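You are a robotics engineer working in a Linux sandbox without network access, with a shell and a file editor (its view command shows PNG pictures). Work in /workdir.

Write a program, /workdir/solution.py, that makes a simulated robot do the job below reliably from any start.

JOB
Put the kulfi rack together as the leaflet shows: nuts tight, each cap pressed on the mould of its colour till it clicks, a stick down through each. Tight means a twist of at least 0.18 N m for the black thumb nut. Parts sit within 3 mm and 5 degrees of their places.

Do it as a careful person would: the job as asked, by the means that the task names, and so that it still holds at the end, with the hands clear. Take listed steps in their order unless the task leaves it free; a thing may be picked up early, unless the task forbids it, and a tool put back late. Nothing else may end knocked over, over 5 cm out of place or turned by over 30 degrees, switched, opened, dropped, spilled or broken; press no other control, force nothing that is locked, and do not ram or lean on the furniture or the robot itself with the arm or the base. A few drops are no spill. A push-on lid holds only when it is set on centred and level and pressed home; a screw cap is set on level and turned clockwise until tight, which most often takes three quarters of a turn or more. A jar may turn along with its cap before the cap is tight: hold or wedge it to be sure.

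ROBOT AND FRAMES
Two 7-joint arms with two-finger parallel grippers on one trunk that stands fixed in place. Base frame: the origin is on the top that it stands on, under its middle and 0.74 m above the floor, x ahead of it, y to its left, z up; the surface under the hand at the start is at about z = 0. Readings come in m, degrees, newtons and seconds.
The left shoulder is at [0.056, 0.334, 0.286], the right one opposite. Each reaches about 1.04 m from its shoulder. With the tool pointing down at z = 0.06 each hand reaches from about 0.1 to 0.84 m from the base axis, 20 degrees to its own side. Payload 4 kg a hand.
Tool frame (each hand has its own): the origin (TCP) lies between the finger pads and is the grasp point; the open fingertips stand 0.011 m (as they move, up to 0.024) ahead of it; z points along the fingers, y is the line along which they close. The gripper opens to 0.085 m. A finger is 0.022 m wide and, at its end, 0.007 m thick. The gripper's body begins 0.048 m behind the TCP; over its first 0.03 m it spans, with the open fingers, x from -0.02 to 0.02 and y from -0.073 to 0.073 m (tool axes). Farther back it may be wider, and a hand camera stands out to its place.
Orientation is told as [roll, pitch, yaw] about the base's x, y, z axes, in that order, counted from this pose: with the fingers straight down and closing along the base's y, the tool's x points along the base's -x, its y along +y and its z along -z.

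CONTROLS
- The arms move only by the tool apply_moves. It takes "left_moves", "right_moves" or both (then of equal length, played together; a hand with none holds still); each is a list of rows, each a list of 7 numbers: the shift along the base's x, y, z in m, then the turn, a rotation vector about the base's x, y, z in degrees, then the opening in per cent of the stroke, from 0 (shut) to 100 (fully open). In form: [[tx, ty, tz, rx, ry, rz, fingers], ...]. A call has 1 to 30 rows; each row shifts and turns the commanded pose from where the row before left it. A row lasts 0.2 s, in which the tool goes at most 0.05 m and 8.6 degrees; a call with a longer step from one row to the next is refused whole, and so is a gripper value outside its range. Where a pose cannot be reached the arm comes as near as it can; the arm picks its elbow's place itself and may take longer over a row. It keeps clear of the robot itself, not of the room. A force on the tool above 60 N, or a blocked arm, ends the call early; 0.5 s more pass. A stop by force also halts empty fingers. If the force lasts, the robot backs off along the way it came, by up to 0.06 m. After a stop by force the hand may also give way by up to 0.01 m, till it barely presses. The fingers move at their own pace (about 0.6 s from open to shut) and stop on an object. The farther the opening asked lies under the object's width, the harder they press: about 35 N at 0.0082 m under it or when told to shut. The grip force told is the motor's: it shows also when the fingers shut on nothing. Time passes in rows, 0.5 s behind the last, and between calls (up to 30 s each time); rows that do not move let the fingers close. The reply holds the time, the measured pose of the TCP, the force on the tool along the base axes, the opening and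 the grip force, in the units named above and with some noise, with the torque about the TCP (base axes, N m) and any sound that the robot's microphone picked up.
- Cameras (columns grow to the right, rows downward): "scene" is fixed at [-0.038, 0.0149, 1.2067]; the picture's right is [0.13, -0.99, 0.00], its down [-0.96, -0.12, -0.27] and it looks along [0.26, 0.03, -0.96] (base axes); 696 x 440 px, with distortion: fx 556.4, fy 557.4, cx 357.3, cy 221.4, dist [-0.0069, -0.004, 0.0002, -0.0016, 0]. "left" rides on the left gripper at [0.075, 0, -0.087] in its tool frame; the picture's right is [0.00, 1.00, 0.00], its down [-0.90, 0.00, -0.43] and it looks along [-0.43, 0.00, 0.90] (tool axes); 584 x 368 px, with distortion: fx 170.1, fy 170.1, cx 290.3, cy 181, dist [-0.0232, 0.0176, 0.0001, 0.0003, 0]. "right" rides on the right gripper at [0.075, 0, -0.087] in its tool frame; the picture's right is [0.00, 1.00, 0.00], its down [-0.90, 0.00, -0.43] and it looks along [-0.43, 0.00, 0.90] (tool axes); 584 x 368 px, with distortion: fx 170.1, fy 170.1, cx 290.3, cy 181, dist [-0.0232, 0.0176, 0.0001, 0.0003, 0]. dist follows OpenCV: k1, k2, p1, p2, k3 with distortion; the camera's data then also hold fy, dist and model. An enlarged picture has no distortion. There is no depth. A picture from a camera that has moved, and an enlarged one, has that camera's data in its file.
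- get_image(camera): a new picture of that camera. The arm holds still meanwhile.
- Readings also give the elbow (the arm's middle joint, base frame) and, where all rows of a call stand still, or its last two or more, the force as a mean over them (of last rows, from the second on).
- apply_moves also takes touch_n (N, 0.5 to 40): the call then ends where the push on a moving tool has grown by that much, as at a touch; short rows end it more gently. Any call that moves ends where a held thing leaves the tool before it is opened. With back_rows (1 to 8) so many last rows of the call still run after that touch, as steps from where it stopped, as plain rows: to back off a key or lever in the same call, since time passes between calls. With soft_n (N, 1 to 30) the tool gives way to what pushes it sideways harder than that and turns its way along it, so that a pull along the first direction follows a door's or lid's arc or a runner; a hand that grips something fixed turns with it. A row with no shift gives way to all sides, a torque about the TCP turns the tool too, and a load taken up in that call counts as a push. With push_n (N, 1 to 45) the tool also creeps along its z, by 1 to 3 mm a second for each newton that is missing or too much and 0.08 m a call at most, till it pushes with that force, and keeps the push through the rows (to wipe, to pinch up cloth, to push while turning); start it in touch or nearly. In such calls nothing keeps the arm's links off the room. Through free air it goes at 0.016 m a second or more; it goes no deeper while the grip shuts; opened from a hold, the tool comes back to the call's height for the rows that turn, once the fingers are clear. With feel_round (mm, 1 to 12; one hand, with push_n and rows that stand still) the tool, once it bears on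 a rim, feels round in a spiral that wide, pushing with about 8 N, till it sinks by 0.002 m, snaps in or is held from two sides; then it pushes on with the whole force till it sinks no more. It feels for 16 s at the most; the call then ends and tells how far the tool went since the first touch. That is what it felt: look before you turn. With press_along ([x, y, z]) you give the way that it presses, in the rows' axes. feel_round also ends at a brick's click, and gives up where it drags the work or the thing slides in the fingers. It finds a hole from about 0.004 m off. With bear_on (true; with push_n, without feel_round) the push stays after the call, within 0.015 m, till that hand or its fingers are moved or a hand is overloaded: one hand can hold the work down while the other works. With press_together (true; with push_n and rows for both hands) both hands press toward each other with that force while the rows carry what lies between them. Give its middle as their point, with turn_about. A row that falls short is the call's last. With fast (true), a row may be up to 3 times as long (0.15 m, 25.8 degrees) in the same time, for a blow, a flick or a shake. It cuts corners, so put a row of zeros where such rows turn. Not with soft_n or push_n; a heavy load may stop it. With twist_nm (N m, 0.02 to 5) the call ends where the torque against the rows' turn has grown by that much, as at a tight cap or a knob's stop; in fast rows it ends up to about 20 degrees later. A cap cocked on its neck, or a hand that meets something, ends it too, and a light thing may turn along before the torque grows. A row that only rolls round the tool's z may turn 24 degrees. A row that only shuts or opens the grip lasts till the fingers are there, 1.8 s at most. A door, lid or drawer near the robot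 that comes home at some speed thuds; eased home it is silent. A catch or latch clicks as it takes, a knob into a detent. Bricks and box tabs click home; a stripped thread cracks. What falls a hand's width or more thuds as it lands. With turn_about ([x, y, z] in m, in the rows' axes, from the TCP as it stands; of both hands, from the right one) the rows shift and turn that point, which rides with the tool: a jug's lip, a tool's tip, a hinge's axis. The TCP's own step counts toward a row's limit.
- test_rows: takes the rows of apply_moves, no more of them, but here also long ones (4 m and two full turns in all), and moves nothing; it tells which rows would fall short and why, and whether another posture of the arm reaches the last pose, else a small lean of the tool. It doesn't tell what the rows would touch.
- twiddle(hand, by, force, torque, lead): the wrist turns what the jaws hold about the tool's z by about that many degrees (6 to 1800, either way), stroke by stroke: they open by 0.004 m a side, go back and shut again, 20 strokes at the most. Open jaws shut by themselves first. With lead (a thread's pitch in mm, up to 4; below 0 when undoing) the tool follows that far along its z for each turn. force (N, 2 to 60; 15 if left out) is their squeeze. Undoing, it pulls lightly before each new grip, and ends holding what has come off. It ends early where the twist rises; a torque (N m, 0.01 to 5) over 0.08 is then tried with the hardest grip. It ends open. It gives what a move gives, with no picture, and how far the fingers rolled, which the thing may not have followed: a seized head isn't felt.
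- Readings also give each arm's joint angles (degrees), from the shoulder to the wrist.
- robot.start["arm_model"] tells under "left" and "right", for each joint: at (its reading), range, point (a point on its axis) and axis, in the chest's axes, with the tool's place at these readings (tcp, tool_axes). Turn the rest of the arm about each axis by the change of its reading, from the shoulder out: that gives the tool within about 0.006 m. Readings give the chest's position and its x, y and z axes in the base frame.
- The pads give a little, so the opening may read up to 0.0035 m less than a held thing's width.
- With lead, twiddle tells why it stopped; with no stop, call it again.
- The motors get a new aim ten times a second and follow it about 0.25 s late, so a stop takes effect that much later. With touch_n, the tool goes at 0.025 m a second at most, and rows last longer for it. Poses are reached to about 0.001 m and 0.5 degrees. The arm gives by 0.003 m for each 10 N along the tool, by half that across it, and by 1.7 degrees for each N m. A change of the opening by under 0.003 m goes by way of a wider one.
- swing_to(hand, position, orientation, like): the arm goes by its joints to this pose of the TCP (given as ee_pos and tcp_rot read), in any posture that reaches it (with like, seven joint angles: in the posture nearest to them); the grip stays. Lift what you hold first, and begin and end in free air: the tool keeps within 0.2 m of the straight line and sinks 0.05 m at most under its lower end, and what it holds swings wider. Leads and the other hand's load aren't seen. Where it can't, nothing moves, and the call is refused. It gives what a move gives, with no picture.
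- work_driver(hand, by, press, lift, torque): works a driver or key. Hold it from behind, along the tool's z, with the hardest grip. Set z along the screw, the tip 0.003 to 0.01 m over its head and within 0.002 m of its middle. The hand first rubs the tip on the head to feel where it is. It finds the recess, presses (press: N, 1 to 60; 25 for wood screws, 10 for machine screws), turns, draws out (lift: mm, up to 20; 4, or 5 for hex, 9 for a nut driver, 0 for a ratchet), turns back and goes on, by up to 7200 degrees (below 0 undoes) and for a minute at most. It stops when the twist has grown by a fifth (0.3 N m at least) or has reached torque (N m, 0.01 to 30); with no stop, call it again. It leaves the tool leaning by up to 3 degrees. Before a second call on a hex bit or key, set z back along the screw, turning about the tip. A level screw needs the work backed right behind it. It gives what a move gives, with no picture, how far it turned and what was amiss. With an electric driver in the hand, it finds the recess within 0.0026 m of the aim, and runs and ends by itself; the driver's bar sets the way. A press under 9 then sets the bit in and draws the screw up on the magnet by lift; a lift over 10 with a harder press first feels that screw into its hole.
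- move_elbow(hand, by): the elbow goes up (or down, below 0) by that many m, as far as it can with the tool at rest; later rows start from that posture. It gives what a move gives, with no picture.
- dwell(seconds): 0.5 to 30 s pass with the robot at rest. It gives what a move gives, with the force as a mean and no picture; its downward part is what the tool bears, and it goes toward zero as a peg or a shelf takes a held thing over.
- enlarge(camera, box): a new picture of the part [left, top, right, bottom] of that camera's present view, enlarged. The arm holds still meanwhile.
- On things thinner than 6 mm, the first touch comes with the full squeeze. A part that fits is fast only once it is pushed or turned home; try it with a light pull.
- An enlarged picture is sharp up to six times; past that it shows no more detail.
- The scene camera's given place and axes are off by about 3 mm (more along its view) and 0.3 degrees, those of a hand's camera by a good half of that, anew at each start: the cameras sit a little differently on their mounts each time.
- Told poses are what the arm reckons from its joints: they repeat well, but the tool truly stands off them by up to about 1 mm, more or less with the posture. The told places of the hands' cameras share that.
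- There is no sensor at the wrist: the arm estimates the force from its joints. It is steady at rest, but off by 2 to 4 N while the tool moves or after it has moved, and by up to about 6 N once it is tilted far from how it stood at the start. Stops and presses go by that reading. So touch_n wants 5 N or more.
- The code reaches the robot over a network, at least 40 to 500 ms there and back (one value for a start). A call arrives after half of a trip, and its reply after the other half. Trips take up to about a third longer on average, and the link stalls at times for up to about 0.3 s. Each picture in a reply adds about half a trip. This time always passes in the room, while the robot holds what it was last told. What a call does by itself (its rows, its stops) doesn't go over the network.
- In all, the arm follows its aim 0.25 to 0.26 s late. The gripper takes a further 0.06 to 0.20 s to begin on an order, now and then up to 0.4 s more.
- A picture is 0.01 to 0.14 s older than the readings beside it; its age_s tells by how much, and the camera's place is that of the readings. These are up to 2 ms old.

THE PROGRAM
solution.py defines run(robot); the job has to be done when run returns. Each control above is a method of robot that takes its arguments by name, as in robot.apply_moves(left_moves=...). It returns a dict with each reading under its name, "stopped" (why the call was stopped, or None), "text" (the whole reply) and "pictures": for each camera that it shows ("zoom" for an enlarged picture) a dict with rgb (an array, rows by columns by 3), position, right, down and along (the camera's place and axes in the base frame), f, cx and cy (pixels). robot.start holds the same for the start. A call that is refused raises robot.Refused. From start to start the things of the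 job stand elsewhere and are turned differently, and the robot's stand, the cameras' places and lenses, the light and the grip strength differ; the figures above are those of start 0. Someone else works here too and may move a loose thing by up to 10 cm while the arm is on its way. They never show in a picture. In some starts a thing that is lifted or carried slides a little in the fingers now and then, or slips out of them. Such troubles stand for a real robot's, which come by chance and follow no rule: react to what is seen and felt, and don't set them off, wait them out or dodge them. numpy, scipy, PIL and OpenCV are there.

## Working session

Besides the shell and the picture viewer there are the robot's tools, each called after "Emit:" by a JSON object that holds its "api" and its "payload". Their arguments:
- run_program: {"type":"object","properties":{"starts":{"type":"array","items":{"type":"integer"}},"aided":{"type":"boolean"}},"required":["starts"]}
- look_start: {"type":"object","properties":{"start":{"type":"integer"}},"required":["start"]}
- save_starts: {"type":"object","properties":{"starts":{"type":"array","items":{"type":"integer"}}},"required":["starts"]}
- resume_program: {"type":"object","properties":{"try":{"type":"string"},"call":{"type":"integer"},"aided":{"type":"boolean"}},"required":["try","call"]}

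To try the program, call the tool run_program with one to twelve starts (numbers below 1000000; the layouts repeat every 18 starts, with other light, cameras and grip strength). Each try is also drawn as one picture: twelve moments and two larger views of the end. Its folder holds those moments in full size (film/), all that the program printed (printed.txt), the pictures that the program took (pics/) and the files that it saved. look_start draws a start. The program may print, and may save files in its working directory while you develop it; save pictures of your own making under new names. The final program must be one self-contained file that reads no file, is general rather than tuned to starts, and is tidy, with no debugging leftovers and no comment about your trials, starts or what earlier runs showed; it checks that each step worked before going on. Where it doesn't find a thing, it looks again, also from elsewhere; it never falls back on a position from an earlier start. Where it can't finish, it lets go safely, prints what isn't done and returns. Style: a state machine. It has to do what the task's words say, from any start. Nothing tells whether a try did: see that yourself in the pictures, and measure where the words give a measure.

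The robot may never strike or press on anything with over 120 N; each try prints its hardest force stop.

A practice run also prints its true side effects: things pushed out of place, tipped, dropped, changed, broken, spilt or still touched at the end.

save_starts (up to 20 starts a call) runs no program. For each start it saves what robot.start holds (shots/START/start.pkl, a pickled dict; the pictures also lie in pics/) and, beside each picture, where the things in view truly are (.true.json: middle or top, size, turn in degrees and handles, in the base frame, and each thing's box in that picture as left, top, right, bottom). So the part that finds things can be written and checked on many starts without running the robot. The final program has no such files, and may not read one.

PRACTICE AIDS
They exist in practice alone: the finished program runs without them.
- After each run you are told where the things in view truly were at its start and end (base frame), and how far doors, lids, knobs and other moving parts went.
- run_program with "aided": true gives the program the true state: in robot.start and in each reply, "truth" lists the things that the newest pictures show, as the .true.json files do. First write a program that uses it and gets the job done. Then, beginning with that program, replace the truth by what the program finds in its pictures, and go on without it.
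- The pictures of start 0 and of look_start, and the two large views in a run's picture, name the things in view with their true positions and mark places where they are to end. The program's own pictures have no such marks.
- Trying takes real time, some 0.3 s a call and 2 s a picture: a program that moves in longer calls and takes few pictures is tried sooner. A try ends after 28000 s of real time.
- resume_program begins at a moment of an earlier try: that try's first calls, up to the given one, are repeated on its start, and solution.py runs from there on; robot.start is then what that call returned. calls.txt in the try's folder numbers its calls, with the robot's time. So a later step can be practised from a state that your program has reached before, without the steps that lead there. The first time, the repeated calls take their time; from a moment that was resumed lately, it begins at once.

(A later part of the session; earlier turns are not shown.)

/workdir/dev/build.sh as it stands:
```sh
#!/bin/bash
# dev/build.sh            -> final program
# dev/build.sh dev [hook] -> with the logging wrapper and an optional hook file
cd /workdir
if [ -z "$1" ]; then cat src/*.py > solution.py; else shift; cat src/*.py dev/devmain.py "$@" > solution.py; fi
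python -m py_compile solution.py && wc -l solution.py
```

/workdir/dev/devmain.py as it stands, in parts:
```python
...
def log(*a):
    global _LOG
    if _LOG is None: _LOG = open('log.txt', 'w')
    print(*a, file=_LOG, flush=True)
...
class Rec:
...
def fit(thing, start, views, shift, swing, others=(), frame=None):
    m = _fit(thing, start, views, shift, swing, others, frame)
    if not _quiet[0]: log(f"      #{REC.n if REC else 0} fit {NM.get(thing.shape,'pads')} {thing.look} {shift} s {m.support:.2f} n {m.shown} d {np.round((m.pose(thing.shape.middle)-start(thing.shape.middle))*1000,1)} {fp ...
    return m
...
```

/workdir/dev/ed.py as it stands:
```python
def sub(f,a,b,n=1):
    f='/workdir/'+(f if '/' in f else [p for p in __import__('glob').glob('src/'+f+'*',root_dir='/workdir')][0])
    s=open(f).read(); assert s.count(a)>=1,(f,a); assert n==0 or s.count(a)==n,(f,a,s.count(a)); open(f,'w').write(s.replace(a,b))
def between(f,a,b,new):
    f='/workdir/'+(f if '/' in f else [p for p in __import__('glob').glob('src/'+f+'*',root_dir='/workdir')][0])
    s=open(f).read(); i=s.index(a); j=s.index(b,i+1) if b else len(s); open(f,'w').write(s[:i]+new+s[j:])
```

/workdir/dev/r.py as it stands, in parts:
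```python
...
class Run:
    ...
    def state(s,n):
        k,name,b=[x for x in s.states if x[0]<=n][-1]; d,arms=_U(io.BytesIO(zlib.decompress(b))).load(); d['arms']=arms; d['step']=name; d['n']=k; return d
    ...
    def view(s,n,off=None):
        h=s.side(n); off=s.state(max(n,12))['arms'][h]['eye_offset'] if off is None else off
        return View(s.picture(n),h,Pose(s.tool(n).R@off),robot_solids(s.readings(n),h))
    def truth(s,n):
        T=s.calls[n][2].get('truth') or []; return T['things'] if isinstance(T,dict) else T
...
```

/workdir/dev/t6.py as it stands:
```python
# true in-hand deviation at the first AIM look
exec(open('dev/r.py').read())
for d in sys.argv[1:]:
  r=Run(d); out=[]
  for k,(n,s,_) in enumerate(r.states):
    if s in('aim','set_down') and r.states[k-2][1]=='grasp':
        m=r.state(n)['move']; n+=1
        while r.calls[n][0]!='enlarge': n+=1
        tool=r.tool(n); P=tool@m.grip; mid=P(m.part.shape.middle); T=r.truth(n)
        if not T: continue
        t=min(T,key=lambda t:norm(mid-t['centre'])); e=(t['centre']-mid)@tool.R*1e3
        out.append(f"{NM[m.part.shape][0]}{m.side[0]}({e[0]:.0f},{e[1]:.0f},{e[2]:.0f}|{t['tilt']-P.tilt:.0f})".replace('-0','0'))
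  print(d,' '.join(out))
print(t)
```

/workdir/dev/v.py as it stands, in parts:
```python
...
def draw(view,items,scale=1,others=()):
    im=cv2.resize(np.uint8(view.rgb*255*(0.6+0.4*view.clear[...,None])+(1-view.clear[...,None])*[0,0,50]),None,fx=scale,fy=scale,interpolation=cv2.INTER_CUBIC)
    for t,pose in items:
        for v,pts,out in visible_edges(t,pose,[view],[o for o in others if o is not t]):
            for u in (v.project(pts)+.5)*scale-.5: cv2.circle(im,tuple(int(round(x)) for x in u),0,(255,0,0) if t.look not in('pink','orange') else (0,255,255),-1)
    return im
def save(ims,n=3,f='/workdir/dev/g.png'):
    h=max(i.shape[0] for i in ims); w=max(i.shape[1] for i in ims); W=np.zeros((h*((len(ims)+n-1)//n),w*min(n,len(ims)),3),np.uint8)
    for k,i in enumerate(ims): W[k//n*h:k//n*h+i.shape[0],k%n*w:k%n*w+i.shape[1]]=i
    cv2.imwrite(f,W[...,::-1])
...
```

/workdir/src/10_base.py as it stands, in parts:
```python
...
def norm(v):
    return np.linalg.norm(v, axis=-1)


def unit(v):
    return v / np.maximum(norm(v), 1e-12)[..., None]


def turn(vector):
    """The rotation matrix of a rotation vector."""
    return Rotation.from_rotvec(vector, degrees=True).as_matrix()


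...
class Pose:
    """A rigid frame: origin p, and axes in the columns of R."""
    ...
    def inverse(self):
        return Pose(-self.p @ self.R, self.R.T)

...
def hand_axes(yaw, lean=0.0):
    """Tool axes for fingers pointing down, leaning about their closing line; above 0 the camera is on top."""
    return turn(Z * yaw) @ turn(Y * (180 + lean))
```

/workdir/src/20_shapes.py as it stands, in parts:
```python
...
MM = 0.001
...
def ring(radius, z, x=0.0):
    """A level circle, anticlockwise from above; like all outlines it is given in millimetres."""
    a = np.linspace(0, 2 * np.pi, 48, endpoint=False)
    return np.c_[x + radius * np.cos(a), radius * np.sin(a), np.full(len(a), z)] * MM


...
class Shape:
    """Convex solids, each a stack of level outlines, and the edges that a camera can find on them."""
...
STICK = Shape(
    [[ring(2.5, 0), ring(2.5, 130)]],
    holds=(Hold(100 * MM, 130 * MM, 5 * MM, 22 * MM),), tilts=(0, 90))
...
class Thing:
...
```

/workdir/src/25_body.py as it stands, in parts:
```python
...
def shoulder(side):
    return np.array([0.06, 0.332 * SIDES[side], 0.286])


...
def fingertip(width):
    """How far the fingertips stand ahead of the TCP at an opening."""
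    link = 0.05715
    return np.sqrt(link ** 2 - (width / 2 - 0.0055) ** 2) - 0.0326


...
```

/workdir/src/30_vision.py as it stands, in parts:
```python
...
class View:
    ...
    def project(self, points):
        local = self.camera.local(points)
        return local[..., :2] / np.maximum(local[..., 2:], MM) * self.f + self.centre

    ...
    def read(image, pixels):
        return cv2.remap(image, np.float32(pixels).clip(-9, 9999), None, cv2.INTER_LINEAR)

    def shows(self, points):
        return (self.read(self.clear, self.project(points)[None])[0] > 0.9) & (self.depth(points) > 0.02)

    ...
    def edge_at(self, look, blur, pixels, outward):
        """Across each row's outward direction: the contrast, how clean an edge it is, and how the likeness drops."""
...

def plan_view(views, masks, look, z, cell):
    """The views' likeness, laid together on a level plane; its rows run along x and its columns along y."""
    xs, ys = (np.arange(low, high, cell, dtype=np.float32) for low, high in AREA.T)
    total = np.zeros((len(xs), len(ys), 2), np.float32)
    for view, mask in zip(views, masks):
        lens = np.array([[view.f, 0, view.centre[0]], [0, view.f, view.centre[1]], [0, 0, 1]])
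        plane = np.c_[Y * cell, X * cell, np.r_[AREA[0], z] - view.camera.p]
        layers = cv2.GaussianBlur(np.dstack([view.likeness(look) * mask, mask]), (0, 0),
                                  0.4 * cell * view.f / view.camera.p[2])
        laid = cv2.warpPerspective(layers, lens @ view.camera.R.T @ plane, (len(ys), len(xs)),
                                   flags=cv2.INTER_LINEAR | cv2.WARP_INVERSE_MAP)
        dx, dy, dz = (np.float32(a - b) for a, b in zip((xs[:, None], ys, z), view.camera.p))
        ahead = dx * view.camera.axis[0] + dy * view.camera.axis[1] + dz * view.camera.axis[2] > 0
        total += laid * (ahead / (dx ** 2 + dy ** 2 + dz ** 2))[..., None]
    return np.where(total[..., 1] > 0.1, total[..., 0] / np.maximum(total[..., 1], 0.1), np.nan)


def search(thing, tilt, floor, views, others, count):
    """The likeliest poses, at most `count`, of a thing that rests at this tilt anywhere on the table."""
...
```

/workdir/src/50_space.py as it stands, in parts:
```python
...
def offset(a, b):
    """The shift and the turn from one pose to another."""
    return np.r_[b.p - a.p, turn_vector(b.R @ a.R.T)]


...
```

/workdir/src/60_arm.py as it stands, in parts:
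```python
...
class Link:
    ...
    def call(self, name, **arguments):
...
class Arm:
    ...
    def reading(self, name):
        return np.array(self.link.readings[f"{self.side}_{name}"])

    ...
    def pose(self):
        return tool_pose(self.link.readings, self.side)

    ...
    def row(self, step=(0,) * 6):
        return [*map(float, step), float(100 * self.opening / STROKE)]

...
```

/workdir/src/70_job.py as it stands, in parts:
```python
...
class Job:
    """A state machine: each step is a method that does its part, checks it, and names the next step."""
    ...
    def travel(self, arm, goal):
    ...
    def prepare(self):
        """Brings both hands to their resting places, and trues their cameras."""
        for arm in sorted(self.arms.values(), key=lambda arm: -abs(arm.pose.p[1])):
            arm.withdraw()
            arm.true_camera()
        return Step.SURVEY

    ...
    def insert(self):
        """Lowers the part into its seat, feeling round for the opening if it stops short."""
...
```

View /workdir/dev/g.png

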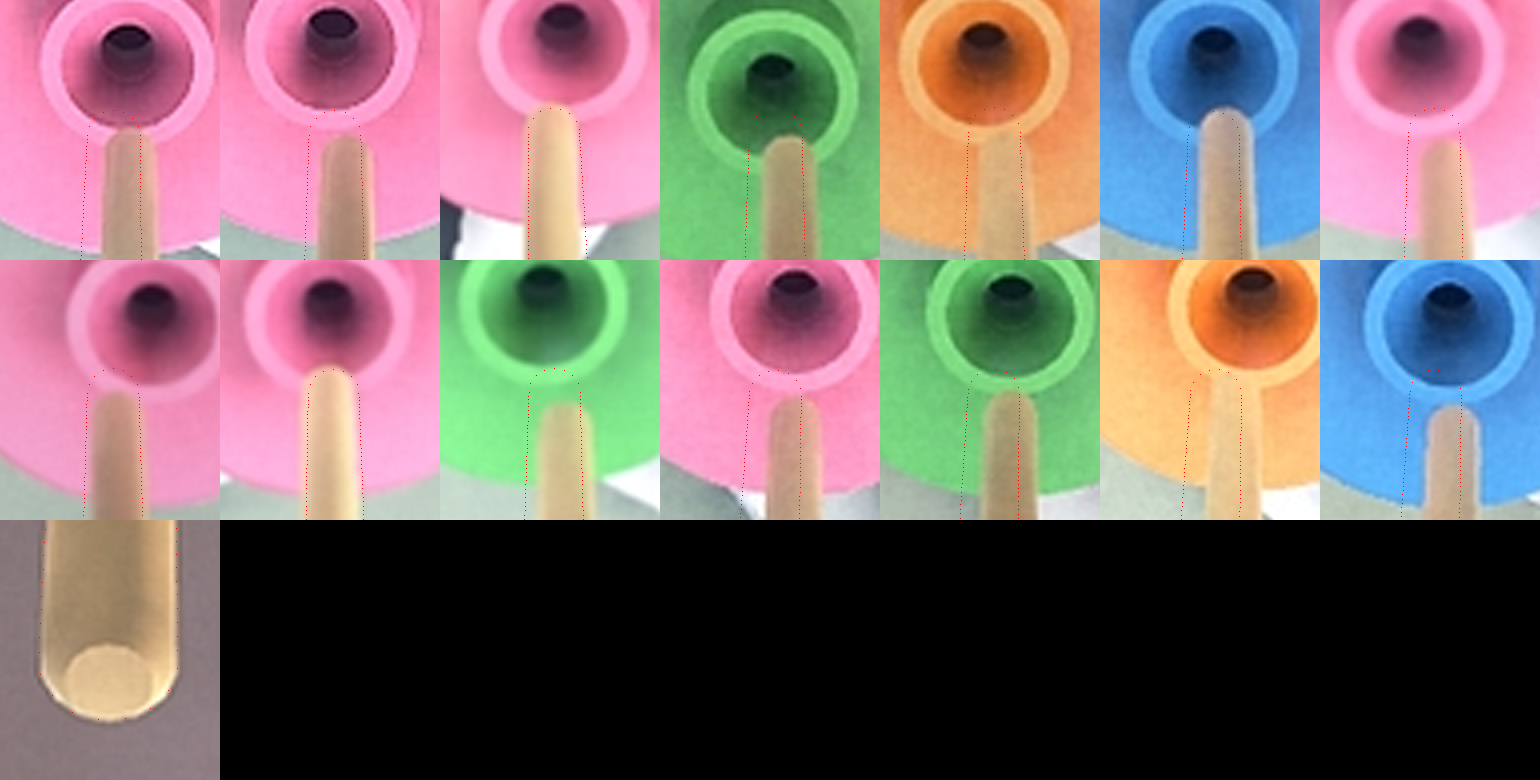

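```bash
cd /workdir && export OMP_NUM_THREADS=1; cat > dev/t5.py <<'E'
exec(open('dev/r.py').read())
ims=[]; D=[]
for d in ('023_start7','023_start13','023_start10','023_start2','023_start1','023_start3'):
  r=Run(d)
  ns=[n+1 for k,(n,s,_) in enumerate(r.states) if s=='aim' and r.states[k-2][1]=='grasp' and r.state(n)['move'].part.shape is STICK and r.state(n)['move'].grip.tilt>170]
  for n in ns[-4:]: D.append((d[9:],r.state(n)['move'],r.view(n),r.tool(n)))
for d,m,v,tool in D:
    bp=tool@Pose(Z*(fingertip(m.hold.width)-5*MM)); o=d+' '
    for rad in (2.5,2.3):
        S=Shape([[ring(1.5,0),ring(rad,1),ring(rad,129),ring(1.5,130)]])
        for sh,sw in (((4,2.5,1),(.5,2,.5)),((2,2.5,1),(1.5,2,.5)),((12,2.5,14),(1,25,1))):
            k=fit(Thing(S,'bamboo'),tool@m.grip,[v],sh,sw,frame=bp); g=tool.inverse@k.pose
            o+=f"| {k.support:.2f} {str(np.round((g.p-m.grip.p)*1e3).astype(int)):12s}"
            if rad==2.5 and sh[0]==4 and len(ims)<8: u=v.project((tool@m.grip).p).astype(int); ims.append(draw(v,[(Thing(S,'bamboo'),k.pose)],4)[max(0,4*u[1]-30):4*u[1]+560,4*u[0]-90:4*u[0]+110])
    print(o)
save(ims,8)
E
python dev/t5.py
```

```text
7 | 0.51 [-2  1  0]  | 0.48 [-1  1  0]  | 0.66 [-11   1  -1]| 0.54 [-1  1  0]  | 0.53 [0 1 0]     | 0.59 [-3  1 -2]  
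7 | 0.46 [-3  1  0]  | 0.42 [-2  1  0]  | 0.76 [-14   1   1]| 0.60 [-2  1  0]  | 0.58 [-1  1  0]  | 0.70 [-7  1 -1]  
13 | 0.72 [ 1 -1  0]  | 0.73 [1 0 0]     | 0.74 [-2  0 -1]  | 0.66 [1 0 0]     | 0.67 [1 0 0]     | 0.62 [ 6  0 -1]  
13 | 0.69 [-2  1  0]  | 0.68 [-2  1  0]  | 0.72 [-3  1  2]  | 0.69 [-2  1  0]  | 0.65 [0 1 0]     | 0.70 [-1  1 -3]  
13 | 0.55 [-2  1  0]  | 0.53 [-1  1  0]  | 0.70 [-12   1  -1]| 0.63 [-1  1  0]  | 0.63 [-1  1  0]  | 0.70 [-6  1 -2]  
13 | 0.57 [-1  1  0]  | 0.57 [-1  1  0]  | 0.74 [-13   1  -1]| 0.65 [-1  1  0]  | 0.66 [-1  1  0]  | 0.65 [0 1 1]     
10 | 0.45 [-2  1  0]  | 0.43 [-1  1  0]  | 0.61 [-17   1  -1]| 0.52 [-1  1  0]  | 0.52 [-1  1  0]  | 0.59 [-4  1  1]  
10 | 0.38 [-2  1  0]  | 0.35 [-2  1  0]  | 0.76 [-17   1  -1]| 0.53 [-2  1  0]  | 0.51 [-2  0  0]  | 0.65 [-10   0  -2]
10 | 0.66 [0 0 0]     | 0.66 [0 0 0]     | 0.74 [-7  0 -2]  | 0.68 [1 0 0]     | 0.68 [1 0 0]     | 0.66 [ 1  0 -2]  
10 | 0.52 [-3  1  0]  | 0.44 [-1  1  0]  | 0.58 [-5  1  5]  | 0.56 [-1  1  0]  | 0.56 [-1  1  0]  | 0.64 [-4  1  2]  
2 | 0.50 [-2  2  0]  | 0.45 [-1  2  0]  | 0.64 [-10   2  -1]| 0.51 [0 2 0]     | 0.51 [0 2 0]     | 0.55 [-2  2  0]  
2 | 0.63 [-2  1  0]  | 0.62 [-2  2  0]  | 0.70 [-14   1  -1]| 0.67 [-1  1  0]  | 0.66 [0 2 0]     | 0.69 [-7  2 -1]  
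2 | 0.53 [-1  2  0]  | 0.52 [-1  2  0]  | 0.62 [-9  2  0]  | 0.57 [1 2 0]     | 0.56 [1 2 0]     | 0.56 [-1  2  0]  
2 | 0.56 [-3  2  0]  | 0.52 [-1  2  0]  | 0.68 [-10   2   0]| 0.58 [0 2 0]     | 0.58 [0 2 0]     | 0.65 [-2  2 -1]  
1 | 0.62 [-1  0  0]  | 0.60 [-1  0  0]  | 0.69 [-9  0 -1]  | 0.62 [-1  0  0]  | 0.61 [0 0 0]     | 0.64 [-1  0 -1]  
1 | 0.66 [-1  0  0]  | 0.64 [-1  0  0]  | 0.62 [-6  0  0]  | 0.62 [-1  0  0]  | 0.61 [1 0 0]     | 0.63 [ 0  0 -3]  
1 | 0.48 [-2  0  0]  | 0.46 [-2  0  0]  | 0.69 [-16   0  -2]| 0.57 [-1  0  0]  | 0.56 [-1  0  0]  | 0.62 [-3  0 -1]  
1 | 0.61 [-1  0  0]  | 0.60 [-1  0  0]  | 0.64 [-6  0 -1]  | 0.59 [2 0 0]     | 0.59 [1 0 0]     | 0.59 [ 2  0 -2]  
3 | 0.65 [0 0 0]     | 0.65 [0 0 0]     | 0.71 [-4  0 -2]  | 0.61 [2 0 0]     | 0.59 [1 0 0]     | 0.74 [-16   0  -2]
3 | 0.67 [-1  0  0]  | 0.67 [-1  0  0]  | 0.69 [-9  0  0]  | 0.67 [-1  0  0]  | 0.66 [-1  0  0]  | 0.69 [-8  0 -2]  
3 | 0.69 [0 0 0]     | 0.69 [0 0 0]     | 0.60 [-20   0  -3]| 0.67 [1 0 0]     | 0.67 [1 0 0]     | 0.63 [-24   0  -3]
3 | 0.65 [-2  0  0]  | 0.63 [-1  0  0]  | 0.71 [-28   0  -4]| 0.62 [1 0 0]     | 0.61 [1 0 0]     | 0.69 [-21   0  -3]
```

View /workdir/dev/g.png

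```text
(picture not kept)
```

```bash
cd /workdir && export OMP_NUM_THREADS=1; python - <<'E'
import sys; sys.path.insert(0,'dev')
from ed import *
sub('20','[[ring(2.5, 0), ring(2.5, 130)]],','[[ring(1.5, 0), ring(2.4, 1), ring(2.4, 129), ring(1.5, 130)]],')
sub('30','''def plan_view(''','''def stick_end(view, poses, across):
    """Of poses whose tips lie along a stick's band in the picture, the one at whose tip the band's two edges end."""
    tips = np.array([pose.p for pose in poses])
    flanks = []
    for side in (across, -across):
        pixels = view.project(tips[:, None] + np.linspace(1.9 * MM, 3.3 * MM, 6)[:, None] * side)
        _, clean, drop = view.edge_at("bamboo", 1, pixels, unit(pixels[:, -1] - pixels[:, 0]))
        flanks.append((clean * (0.3 + 0.7 * drop)).max(axis=1))
    band = (np.minimum(np.sqrt(flanks[0] * flanks[1]), 0.3) - 0.13) * view.shows(tips)
    outward = np.argsort(norm(view.project(tips) - view.project(poses[0](2 * STICK.middle))))
    return poses[outward[np.cumsum(band[outward]).argmax()]]


def plan_view(''')
E
cat > dev/t5.py <<'E'
exec(open('dev/r.py').read())
D=[]
for d in ('023_start7','023_start13','023_start10','023_start2','023_start1','023_start3'):
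  r=Run(d); o=d[4:]+': '; g0=None
  for k,(n,s,_) in enumerate(r.states):
    st=r.state(n); m=st['move']
    if s=='aim' and m.part.shape is STICK:
        if r.states[k-2][1]=='grasp': g0=m.grip
        for nn in (n+1,n+4):
            if r.calls[nn][0]!='enlarge' or nn>r.states[k+1][0]: continue
            v,tool=r.view(nn),r.tool(nn); bp=tool@Pose(Z*(fingertip(m.hold.width)-5*MM))
            k0=fit(m.part,tool@g0,[v],(2,2.5,1),(.5,2,.5),frame=bp)
            A=np.arange(-16,16.1,.25); P=[bp@Pose(R=turn(Y*a))@bp.inverse@k0.pose for a in A]
            p=stick_end(v,P,tool.R[:,1]); mid=p(STICK.middle); T=[t for t in r.truth(nn) if 'stick' in t['name']]
            t=min(T,key=lambda t:norm(mid-t['centre'])); e=(mid-t['centre'])@tool.R*1e3
            seat=next(x for x in st['table'].seats if not x.part)
            o+=f"{seat.name.split()[3][0]}{'' if g0.tilt>170 else 'L%d'%(180-g0.tilt)}[{A[P.index(p)]:.0f}° e{e[0]:.0f}] "
  print(o)
E
python dev/t5.py
```

```text
start7: p[0° e1] p[-0° e-0] p[2° e1] p[2° e0] pL45[-2° e-0] p[0° e0] p[0° e0] 
start13: p[0° e0] p[0° e0] p[0° e1] p[-2° e1] pL80[0° e-0] pL80[0° e-0] p[0° e1] p[0° e2] g[-1° e0] g[-1° e-0] o[-0° e-0] o[-0° e0] o[2° e0] o[2° e1] b[0° e-0] b[0° e0] b[7° e1] b[7° e1] 
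start10: p[-1° e2] p[-1° e2] p[2° e2] p[2° e2] p[0° e2] p[-1° e2] p[0° e2] p[3° e4] g[-1° e2] g[-2° e2] 
start2: p[-0° e2] p[-1° e2] g[0° e2] g[0° e1] o[0° e2] o[-0° e1] b[-1° e1] b[-1° e1] b[0° e3] b[-0° e2] 
start1: p[0° e1] p[4° e4] g[-0° e-2] g[-0° e-2] o[-1° e-2] o[-2° e-1] o[3° e-1] o[3° e-1] o[0° e1] o[5° e4] 
start3: p[0° e0] p[4° e4] g[0° e1] g[4° e4] o[6° e5] o[4° e4] b[-0° e1] b[-1° e1] 
```

```bash
cd /workdir && cat > dev/l.sh <<'E'
#!/bin/bash
# dev/l.sh run from to : compact log between call numbers
awk -v a=$2 -v b=$3 '{ if (match($0,/#[0-9]+/)) n=substr($0,RSTART+1,RLENGTH-1)+0; if (n>=a && n<=b) print }' runs/*$1/log.txt | grep -v "review took 0" | sed -e 's/  */ /g' -e 's/bamboo//g; s/kulfi rack base//; s/stopped in row.*asked.*/STOP/; s/stopped in row.*as was.*/STOP/; s/apply_moves//; s/heard None//; s/black thumb//; s/kulfi//' | cut -c1-${4:-190}
E
chmod +x dev/l.sh; echo START1; dev/l.sh 023_start1 606 700 | grep -v move_elbow | head -24; echo START13; dev/l.sh 023_start13 388 408 260; echo START3;  dev/l.sh 023_start3 70 82; echo START10; dev/l.sh 023_start10 496 508
```

```text
START1
 #606 fit RACK bright (8, 8, 3) s 0.69 n 329 d [ 0.2 0.3 -0.5] [387.3 57.5 0.1] yaw -89.3 tilt 0.0 |  err [-0.7 -1.5 0.3] tilt 0
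 #606 fit STICK  (8, 8, 1) s 0.73 n 104 d [-0.1 -0.8 -0. ] [387.2 28.2 12.1] yaw -89.3 tilt 0.5 |  stick err [-0.5 -0.3 0.1] tilt 0
 #606 fit STICK  (10, 10, 10) s 0.74 n 103 d [-0.4 -0.4 -1.2] [387. 28.5 10.9] yaw -89.4 tilt 0.4 |  stick err [-0.8 0. -1.1] tilt 0
[966s #606] CHOOSE stick for the blue cap
 plan 3.3s None
[966s #606] SURVEY stick for the blue cap
 review took 1.5
[1008s #627] CHOOSE stick for the blue cap
 plan 2.5s None
[1008s #627] SURVEY stick for the blue cap
 review took 1.1
[1050s #651] CHOOSE stick for the blue cap
 plan 2.0s None
[1050s #651] SURVEY stick for the blue cap
 review took 1.4
[1092s #673] CHOOSE stick for the blue cap
 plan 3.2s None
[1092s #673] SURVEY stick for the blue cap
 review took 1.2
[1133s #697] CHOOSE stick for the blue cap
 plan 3.0s None
[1133s #697] SURVEY stick for the blue cap
[1133s #697] FINISH stick for the blue cap
START13
 #388 fit CAP orange (4, 2.5, 1) s 0.72 n 122 d [ 0.3 -0.1 -0.1] [ 357.1 -159.5 96.3] yaw -144.0 tilt 0.3 | orange mould cap err [ 0. -0.6 0.3] tilt 1
 #388 fit CAP orange (12, 2.5, 14) s 0.59 n 123 d [-1.8 -1.7 3.2] [ 357.1 -159.5 99.9] yaw -144.0 tilt 13.2 | orange mould cap err [-2.1 -2.1 3.6] tilt 1
 #389 fit RACK bright (8, 8, 3) s 0.61 n 340 d [ 0.4 0.5 -0.2] [ 357.9 -130.7 -0.2] yaw -90.8 tilt 0.3 |  err [-1.2 -1.7 0.1] tilt 0
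[586s #389] INSERT orange cap
 #391  {'touch_n': 7} -> [ 356.2 -159.3 109.2] yaw -143.8 tilt 179.7 F [-0.2, -0.7, 0.2] w 0.0173 g 38.2 q3 -26.5 heard snap stop STOP
[590s #391] PRESS orange cap
 #392  {'push_n': 12, 'press_along': [0, 0, -1]} -> [ 356.7 -159.5 108.6] yaw -143.8 tilt 179.6 F [-0.8, 0.2, 11.2] w 0.0173 g 38.1 q3 -26.5  stop 
[591s #392] RELEASE orange cap
[593s #394] VERIFY orange cap
[593s #394] CHOOSE blue cap
 plan 3.1s right cost 3.3 w 0.018000000000000002 pick [188.1 360.2 38.8] yaw -88.6 tilt 175.0 place [ 355.2 -218.6 108.6] yaw -146.7 tilt 174.7 spot None
[593s #394] REACH blue cap
 !! SETBACK the right arm fell short {'left': [-20.9, 20.1, 60.3, 102.9, -19.1, 68.2, 22.0], 'right': [66.5, 60.7, -34.2, 47.8, 30.2, 73.6, -2.2]}
[600s #395] RECOVER blue cap
[601s #398] CHOOSE blue cap
 plan 4.0s right cost 5.4 w 0.018000000000000002 pick [188.8 360.4 38.8] yaw -58.6 tilt 175.0 place [ 355.7 -219. 108.6] yaw -116.7 tilt 174.8 spot None
[601s #398] REACH blue cap
 #400 move_elbow -> [194.7 340.4 124.8] yaw -82.4 tilt 175.5 F [0.8, -0.9, -0.2] w 0.0346 g 0.1 q3 -73.0  stop 
 !! SETBACK the right arm fell short {'left': [-20.9, 20.1, 60.3, 102.9, -19.1, 68.2, 22.0], 'right': [59.9, 72.1, -73.0, 44.9, 66.0, 86.7, -4.9]}
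[609s #400] RECOVER blue cap
 #403 move_elbow -> [194.7 340.4 124.7] yaw -82.4 tilt 175.5 F [0.7, -1.0, 0.4] w 0.0346 g 0.1 q3 -73.0  stop 
[611s #404] CHOOSE blue cap
 plan 6.5s left cost 7.3 w 0.018000000000000002 pick [194.7 365.6 38.7] yaw -148.6 tilt 150.0 place [ 357.9 -210.3 108.6] yaw -101.7 tilt 150.1 spot None
[611s #404] REACH blue cap
 #406 move_elbow -> [306.5 -83.3 176.7] yaw -123.8 tilt 177.4 F [-0.3, 0.5, -0.7] w 0.0346 g 0.0 q3 -23.7  stop 
START3
 #71  {'touch_n': 7} -> [452.1 -96.1 31.9] yaw 134.9 tilt 179.9 F [0.4, 0.0, -1.6] w 0.0419 g 0.0 q3 -34.5  stop 
[133s #72] GRASP first nut
[136s #74] CARRY first nut
[141s #76] AIM first nut
 #77 fit NUT black (4, 2.5, 1) s 0.65 n 58 d [ 0.2 0.4 -0.5] [299.9 339.3 111.9] yaw -102.1 tilt 0.4 |  nut err [-0.1 0.3 -1.1] tilt 0
 #77 fit NUT black (12, 2.5, 14) s 0.70 n 58 d [ 0.1 0. -1.1] [299.9 339.2 111.3] yaw -102.1 tilt 2.0 |  nut err [-0.2 -0.1 -1.7] tilt 0
 #78 fit RACK bright (8, 8, 3) s 0.69 n 336 d [-1. -0.8 -1.1] [327.5 215.9 -1.2] yaw -76.7 tilt 0.0 |  err [-0.5 -1.1 -1. ] tilt 0
 !! SETBACK the hand has no room to put in the first nut {'left': [-10.5, 7.1, -9.3, 135.7, 2.3, 37.3, -78.7], 'right': [-24.7, 18.5, 53.8, 102.8, -16.3, 67.1, 18.0]}
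[141s #78] RECOVER first nut
 #80 fit NUT black (4, 2.5, 1) s 0.68 n 59 d [-0.6 -0.4 -0.3] [299.7 338.5 172.1] yaw -102.1 tilt 0.4 |  nut err [-0.3 -0.6 -0.9] tilt 0
 #80 fit NUT black (12, 2.5, 14) s 0.70 n 59 d [-0.7 -0.6 -0.5] [299.8 338.6 171.9] yaw -102.1 tilt 1.8 |  nut err [-0.3 -0.7 -1.1] tilt 0
[142s #81] REDIRECT first nut
[142s #81] CARRY first nut
[145s #82] AIM first nut
START10
 #500  {'touch_n': 7} -> [405.6 -46.9 214. ] yaw 176.0 tilt 171.7 F [0.9, -0.7, 1.6] w 0.0048 g 18.1 q3 0.2  stop STOP
 #501  {'touch_n': 7} -> [405.4 -47.6 213.7] yaw 176.0 tilt 172.0 F [0.4, 0.0, 0.7] w 0.0048 g 18.0 q3 0.1  stop STOP
 #502  {'touch_n': 7} -> [405.8 -46.9 213.3] yaw 176.0 tilt 172.0 F [0.2, 0.6, 0.5] w 0.0048 g 18.3 q3 0.1  stop STOP
 #503  {'push_n': 8, 'feel_round': 3, 'press_along': [0, 0, -1]} -> [409.4 -49.3 133.2] yaw 178.0 tilt 169.1 F [0.7, 1.1, 0.3] w 0.0048 g 18.1 q3 2.6  stop 
 #504  {'touch_n': 7} -> [409.1 -49.2 142.2] yaw 178.0 tilt 169.1 F [0.1, -0.1, -1.4] w 0.0048 g 18.0 q3 2.5  stop 
[929s #504] RELEASE stick for the pink cap
[932s #506] VERIFY stick for the pink cap
 #508 fit RACK bright (8, 8, 3) s 0.67 n 334 d [ 0.2 -0.1 0. ] [ 396.2 -133.8 0.2] yaw -97.0 tilt 0.1 |  err [2.2 0.1 0.5] tilt 0
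 #508 fit STICK  (8, 8, 1) s 0.04 n 105 d [ 1. -4.6 -0. ] [407.6 -51.2 12.4] yaw -97.0 tilt 0.8 | pink mould cap err [ 2.8 -5.2 -4.6] tilt 0
 #508 fit STICK  (10, 10, 10) s 0.03 n 104 d [0.2 0.4 0. ] [407. -47. 12.4] yaw -97.0 tilt 0.2 | pink mould cap err [ 2. -0.2 -4.6] tilt 0
 !! SETBACK the stick for the pink cap is not where it was expected {'left': [-58.6, 13.8, 8.9, 101.7, -2.6, 64.7, 3.1], 'right': [45.8, 20.6, 1.7, 102.9, 10.3, 50.2, -52.4]}
[932s #508] RECOVER stick for the pink cap
 review STICK  [457.9 -69.6 0.1] yaw -0.1 tilt 3.7 s 0.61
 review took 5.5
```

```bash
cd /workdir && export OMP_NUM_THREADS=1; cat > dev/h_probe.py <<'E'
def run(robot):
    global REC
    REC = Rec(robot); job = Job(REC); job.prepare(); L = job.link
    a = job.arms['left']; a.opening = .04
    print(job.arms['right'].reading('elbow'), job.arms['right'].reading('joint angles'))
    first = True
    for yaw in (180, 120, 60, 0):
        job.travel(a, Pose([.3, -.2, .22], hand_axes(yaw))); L.call('move_elbow', hand='left', by=.3)
        for y, z in ((-.12, .085), (-.25, .085), (-.25, .16), (-.33, .085), (-.33, .16)):
            P = [Pose([x, y, z], hand_axes(yaw)) for x in np.arange(.26, .06, -.01)]
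            P = [Pose(a.pose.p + (P[0].p - a.pose.p) * k / 4, a.pose.R) for k in range(4)] + P
            r = robot.test_rows(left_moves=[a.row(offset(p, q)) for p, q in zip(P, P[1:])])
            print(yaw, round(a.roll), y, z, r['text'][:700 if first else 150].replace('\n', ' ')); first = False
E
dev/build.sh dev dev/h_probe.py
```

```text
1731 solution.py
```

Emit:
{"api": "run_program", "payload": {"starts": [4], "aided": true}}

```text
start 4: the program ran to its end; ended at 50 s after 37 calls; force stops 0; side effects: none; picture: runs/024_start4/film.png
truly, at the start (base frame, m): kulfi rack base middle [0.149, -0.125, 0.031], turned -91.0 degrees; holed guide middle [0.231, -0.441, 0.022], turned -92.0 degrees; pink kulfi mould middle [0.172, 0.168, 0.035], turned 34.0 degrees; bamboo stick middle [0.31, -0.334, 0.069], turned -92.0 degrees; green kulfi mould middle [0.252, 0.166, 0.039], turned 105.0 degrees; bamboo stick middle [0.308, -0.374, 0.069], turned -92.0 degrees; orange kulfi mould middle [0.444, 0.18, 0.035], turned -33.0 degrees; bamboo stick middle [0.31, -0.415, 0.069], turned -92.0 degrees; blue kulfi mould middle [0.239, 0.245, 0.039], turned -17.0 degrees; bamboo stick middle [0.305, -0.454, 0.069], turned -92.0 degrees; black thumb nut middle [0.326, -0.555, 0.013], turned -58.0 degrees; black thumb nut middle [0.304, -0.643, 0.009], turned -140.0 degrees; pink mould cap middle [0.417, 0.321, 0.012], turned 77.0 degrees; green mould cap middle [0.321, -0.144, 0.012], turned 155.0 degrees; orange mould cap middle [0.233, 0.402, 0.012], turned 37.0 degrees; blue mould cap middle [0.248, 0.005, 0.012], turned -7.0 degrees
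truly, at the end (base frame, m): kulfi rack base middle [0.149, -0.125, 0.031], turned -91.0 degrees; holed guide middle [0.231, -0.441, 0.022], turned -92.0 degrees; pink kulfi mould middle [0.172, 0.168, 0.035], turned 34.0 degrees; bamboo stick middle [0.31, -0.334, 0.069], turned -92.0 degrees; green kulfi mould middle [0.252, 0.166, 0.039], turned 105.0 degrees; bamboo stick middle [0.308, -0.374, 0.069], turned -92.0 degrees; orange kulfi mould middle [0.444, 0.18, 0.035], turned -33.0 degrees; bamboo stick middle [0.31, -0.415, 0.069], turned -92.0 degrees; blue kulfi mould middle [0.239, 0.245, 0.039], turned -17.0 degrees; bamboo stick middle [0.305, -0.454, 0.069], turned -92.0 degrees; black thumb nut middle [0.326, -0.555, 0.013], turned -58.0 degrees; black thumb nut middle [0.304, -0.643, 0.009], turned -140.0 degrees; pink mould cap middle [0.417, 0.321, 0.012], turned 77.0 degrees; green mould cap middle [0.321, -0.144, 0.012], turned 155.0 degrees; orange mould cap middle [0.233, 0.402, 0.012], turned 37.0 degrees; blue mould cap middle [0.248, 0.005, 0.012], turned -7.0 degrees
ure re
180 246 -0.33 0.085 left hand would fall short: row 14, 15, 16, 17, 18, 19, 20, 21, 22, 23 (row 14: the arm would meet the robot's body; short by 0.01 m and 0.0 degrees; 
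180 246 -0.33 0.16 left hand would fall short: row 13, 14, 15, 16, 17, 18, 19, 20, 21, 22, 23 (row 13: the arm would meet the other arm; short by 0.01 m and 0.0 degrees;
120 186 -0.12 0.085 every row is in reach
120 186 -0.25 0.085 left hand would fall short: row 15, 16, 17, 18, 19, 20, 21, 22, 23 (row 15: the arm would meet the robot's body; short by 0.004 m and 0.0 degrees; no 
120 186 -0.25 0.16 left hand would fall short: row 15, 16, 17, 18, 19, 20, 21, 22, 23 (row 15: the arm would meet the other arm; short by 0.01 m and 0.0 degrees; no clea
120 186 -0.33 0.085 left hand would fall short: row 13, 14, 15, 16, 17, 18, 19, 20, 21, 22, 23 (row 13: the arm would meet the robot's body; short by 0.009 m and 0.0 degr
120 186 -0.33 0.16 left hand would fall short: row 13, 14, 15, 16, 17, 18, 19, 20, 21, 22, 23 (row 13: the arm would meet the robot's body; short by 0.006 m and 0.0 degr
60 126 -0.12 0.085 every row is in reach
60 126 -0.25 0.085 left hand would fall short: row 13, 14, 15, 16, 17, 18, 19, 20, 21, 22, 23 (row 13: the arm would meet the robot's body; short by 0.009 m and 0.0 degr
60 126 -0.25 0.16 left hand would fall short: row 12, 13, 14, 15, 16, 17, 18, 19, 20, 21, 22, 23 (row 12: the arm would meet the other arm; short by 0.008 m and 0.0 deg
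60 126 -0.33 0.085 left hand would fall short: row 13, 14, 15, 16, 17, 18, 19, 20, 21, 22, 23 (row 13: the arm would meet the other arm; short by 0.009 m and 0.0 degrees
60 126 -0.33 0.16 left hand would fall short: row 12, 13, 14, 15, 16, 17, 18, 19, 20, 21, 22, 23 (row 12: the arm would meet the other arm; short by 0.004 m and 0.0 deg
0 66 -0.12 0.085 every row is in reach
0 66 -0.25 0.085 left hand would fall short: row 13, 14, 15, 16, 17, 18, 19, 20, 21, 22, 23 (row 13: the arm would meet the other arm; short by 0.009 m and 0.0 degrees
0 66 -0.25 0.16 left hand would fall short: row 12, 13, 14, 15, 16, 17, 18, 19, 20, 21, 22, 23 (row 12: the arm would meet the other arm; short by 0.006 m and 0.0 deg
0 66 -0.33 0.085 left hand would fall short: row 9, 10, 11, 12, 13, 14, 15, 16, 17, 18, 19, 20, 21, 22, 23 (row 9: the arm would meet the robot's body; short by 0.006 
0 66 -0.33 0.16 left hand would fall short: row 9, 10, 11, 12, 13, 14, 15, 16, 17, 18, 19, 20, 21, 22, 23 (row 9: the arm would meet the other arm; short by 0.01 m an
```

```bash
cd /workdir && head -5 runs/024_start4/printed.txt | cut -c1-700; ls runs/024_start4/film | head -20
```

```text
[ 0.1 -0.4  0.7] [-62.9  13.8   3.3 101.7  -0.8  64.4   1.2]
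180 246 -0.12 0.085 every row is in reach
180 246 -0.25 0.085 left hand would fall short: row 18, 19, 20, 21, 22, 23 (row 18: the arm would meet the other arm; short by 0.01 m and 0.0 degrees; no clear posture re
180 246 -0.25 0.16 left hand would fall short: row 18, 19, 20, 21, 22, 23 (row 18: the arm would meet the other arm; short by 0.01 m and 0.0 degrees; no clear posture re
180 246 -0.33 0.085 left hand would fall short: row 14, 15, 16, 17, 18, 19, 20, 21, 22, 23 (row 14: the arm would meet the robot's body; short by 0.01 m and 0.0 degrees; 
00_0s.png
01_10s.png
02_10s.png
03_20s.png
04_26s.png
05_31s.png
06_31s.png
07_37s.png
08_43s.png
09_48s.png
10_48s.png
11_50s.png
```

View /workdir/runs/024_start4/film.png

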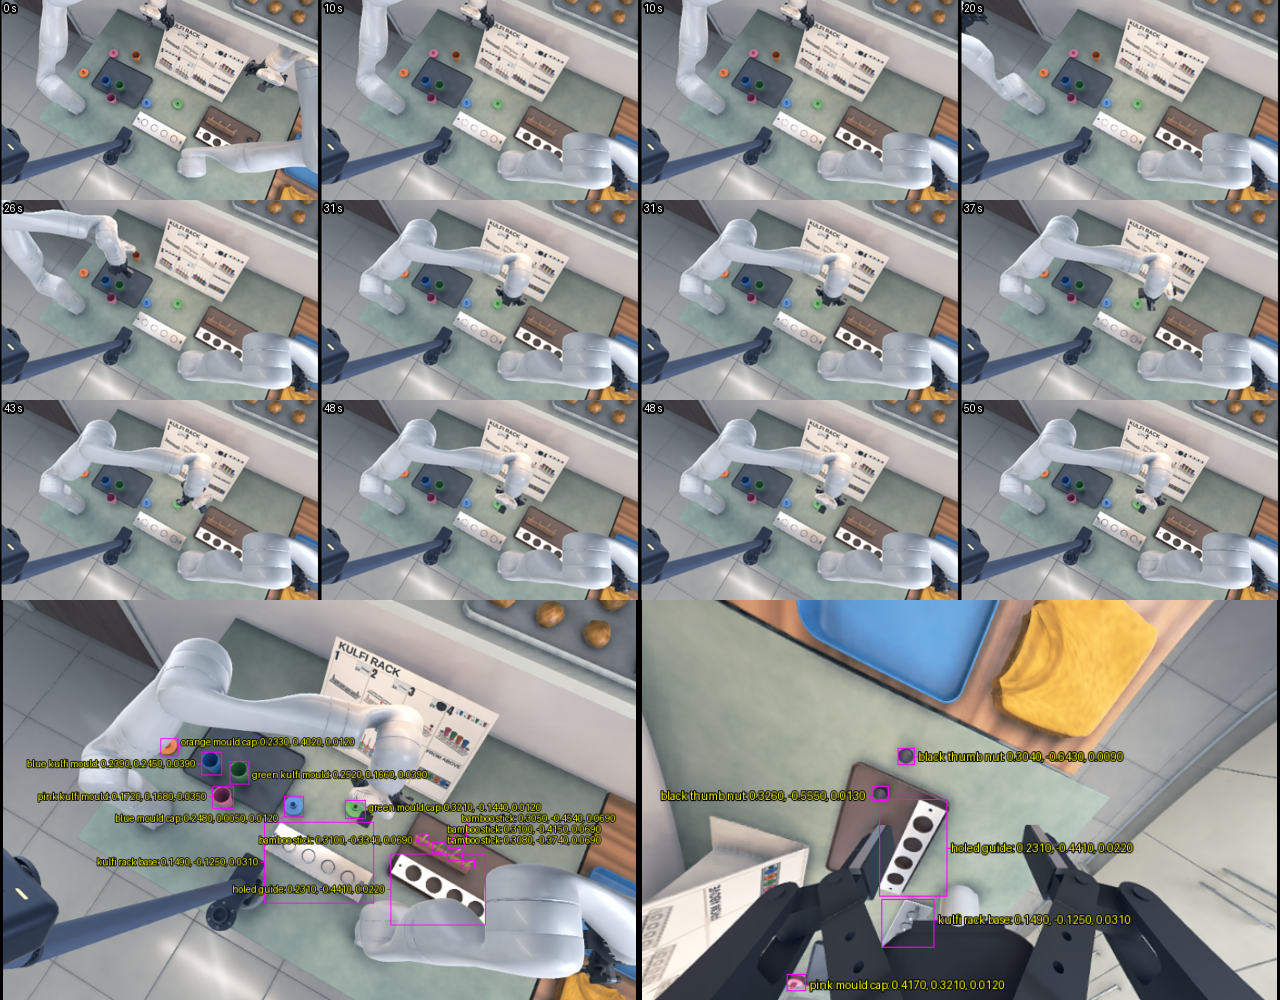

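```bash
cd /workdir && export OMP_NUM_THREADS=1; cat > dev/h_probe.py <<'E'
import re
def run(robot):
    global REC
    REC = Rec(robot); job = Job(REC); job.prepare(); L = job.link
    a = job.arms['left']; a.opening = .04; out = []
    def scan(tag, start, way, R):
        P = [a.pose, Pose(start, R)] + [Pose(start + way * .005 * k, R) for k in range(1, 29)]
        r = robot.test_rows(left_moves=[a.row(offset(p, q)) for p, q in zip(P, P[1:])])
        m = re.search(r'\(row (\d+): ([^;]*);', r['text'])
        out.append((tag, start, way, R, int(m[1]) - 1 if m else None, m and m[2]))
    job.travel(a, Pose([.3, -.2, .22], hand_axes(130))); L.call('move_elbow', hand='left', by=.3)
    for ang in (43, 0):
        d = turn(Z * ang) @ X
        for z in (.085, .16):
            for yaw in range(0, 270, 15): scan(('arm', ang, z, yaw), np.r_[shoulder('right')[:2], z] + d * .22, -d, hand_axes(yaw))
    for y in (-.12, -.18):
        for z in (.04, .22): scan(('pole', y, z, 180), np.array([.1, y, z]), -X, hand_axes(180))
    for y in (0, .07):
        for z in (.035, .085, .22):
            for yaw in (0, 90, 180): scan(('foot', y, z, yaw), np.array([.2, y, z]), -X, hand_axes(yaw))
    for lean in (0, 10, 15, 20, 25, 30):
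        for z in (.035, .12):
            for yaw in (87, -93): scan(('guide', lean, z, yaw), np.array([.25, -.391, z]), -X, hand_axes(yaw, lean if yaw > 0 else -lean))
    pickle.dump(out, open('probe.pkl', 'wb'))
E
dev/build.sh dev dev/h_probe.py
```

```text
1742 solution.py
```

Emit:
{"api": "run_program", "payload": {"starts": [4], "aided": true}}

```text
start 4: the program ran to its end; ended at 68 s after 129 calls; force stops 0; side effects: none; picture: runs/025_start4/film.png
truly, at the start (base frame, m): kulfi rack base middle [0.149, -0.125, 0.031], turned -91.0 degrees; holed guide middle [0.231, -0.441, 0.022], turned -92.0 degrees; pink kulfi mould middle [0.172, 0.168, 0.035], turned 34.0 degrees; bamboo stick middle [0.31, -0.334, 0.069], turned -92.0 degrees; green kulfi mould middle [0.252, 0.166, 0.039], turned 105.0 degrees; bamboo stick middle [0.308, -0.374, 0.069], turned -92.0 degrees; orange kulfi mould middle [0.444, 0.18, 0.035], turned -33.0 degrees; bamboo stick middle [0.31, -0.415, 0.069], turned -92.0 degrees; blue kulfi mould middle [0.239, 0.245, 0.039], turned -17.0 degrees; bamboo stick middle [0.305, -0.454, 0.069], turned -92.0 degrees; black thumb nut middle [0.326, -0.555, 0.013], turned -58.0 degrees; black thumb nut middle [0.304, -0.643, 0.009], turned -140.0 degrees; pink mould cap middle [0.417, 0.321, 0.012], turned 77.0 degrees; green mould cap middle [0.321, -0.144, 0.012], turned 155.0 degrees; orange mould cap middle [0.233, 0.402, 0.012], turned 37.0 degrees; blue mould cap middle [0.248, 0.005, 0.012], turned -7.0 degrees
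truly, at the end (base frame, m): kulfi rack base middle [0.149, -0.125, 0.031], turned -91.0 degrees; holed guide middle [0.231, -0.441, 0.022], turned -92.0 degrees; pink kulfi mould middle [0.172, 0.168, 0.035], turned 34.0 degrees; bamboo stick middle [0.31, -0.334, 0.069], turned -92.0 degrees; green kulfi mould middle [0.252, 0.166, 0.039], turned 105.0 degrees; bamboo stick middle [0.308, -0.374, 0.069], turned -92.0 degrees; orange kulfi mould middle [0.444, 0.18, 0.035], turned -33.0 degrees; bamboo stick middle [0.31, -0.415, 0.069], turned -92.0 degrees; blue kulfi mould middle [0.239, 0.245, 0.039], turned -17.0 degrees; bamboo stick middle [0.305, -0.454, 0.069], turned -92.0 degrees; black thumb nut middle [0.326, -0.555, 0.013], turned -58.0 degrees; black thumb nut middle [0.304, -0.643, 0.009], turned -140.0 degrees; pink mould cap middle [0.417, 0.321, 0.012], turned 77.0 degrees; green mould cap middle [0.321, -0.144, 0.012], turned 155.0 degrees; orange mould cap middle [0.233, 0.402, 0.012], turned 37.0 degrees; blue mould cap middle [0.248, 0.005, 0.012], turned -7.0 degrees
```

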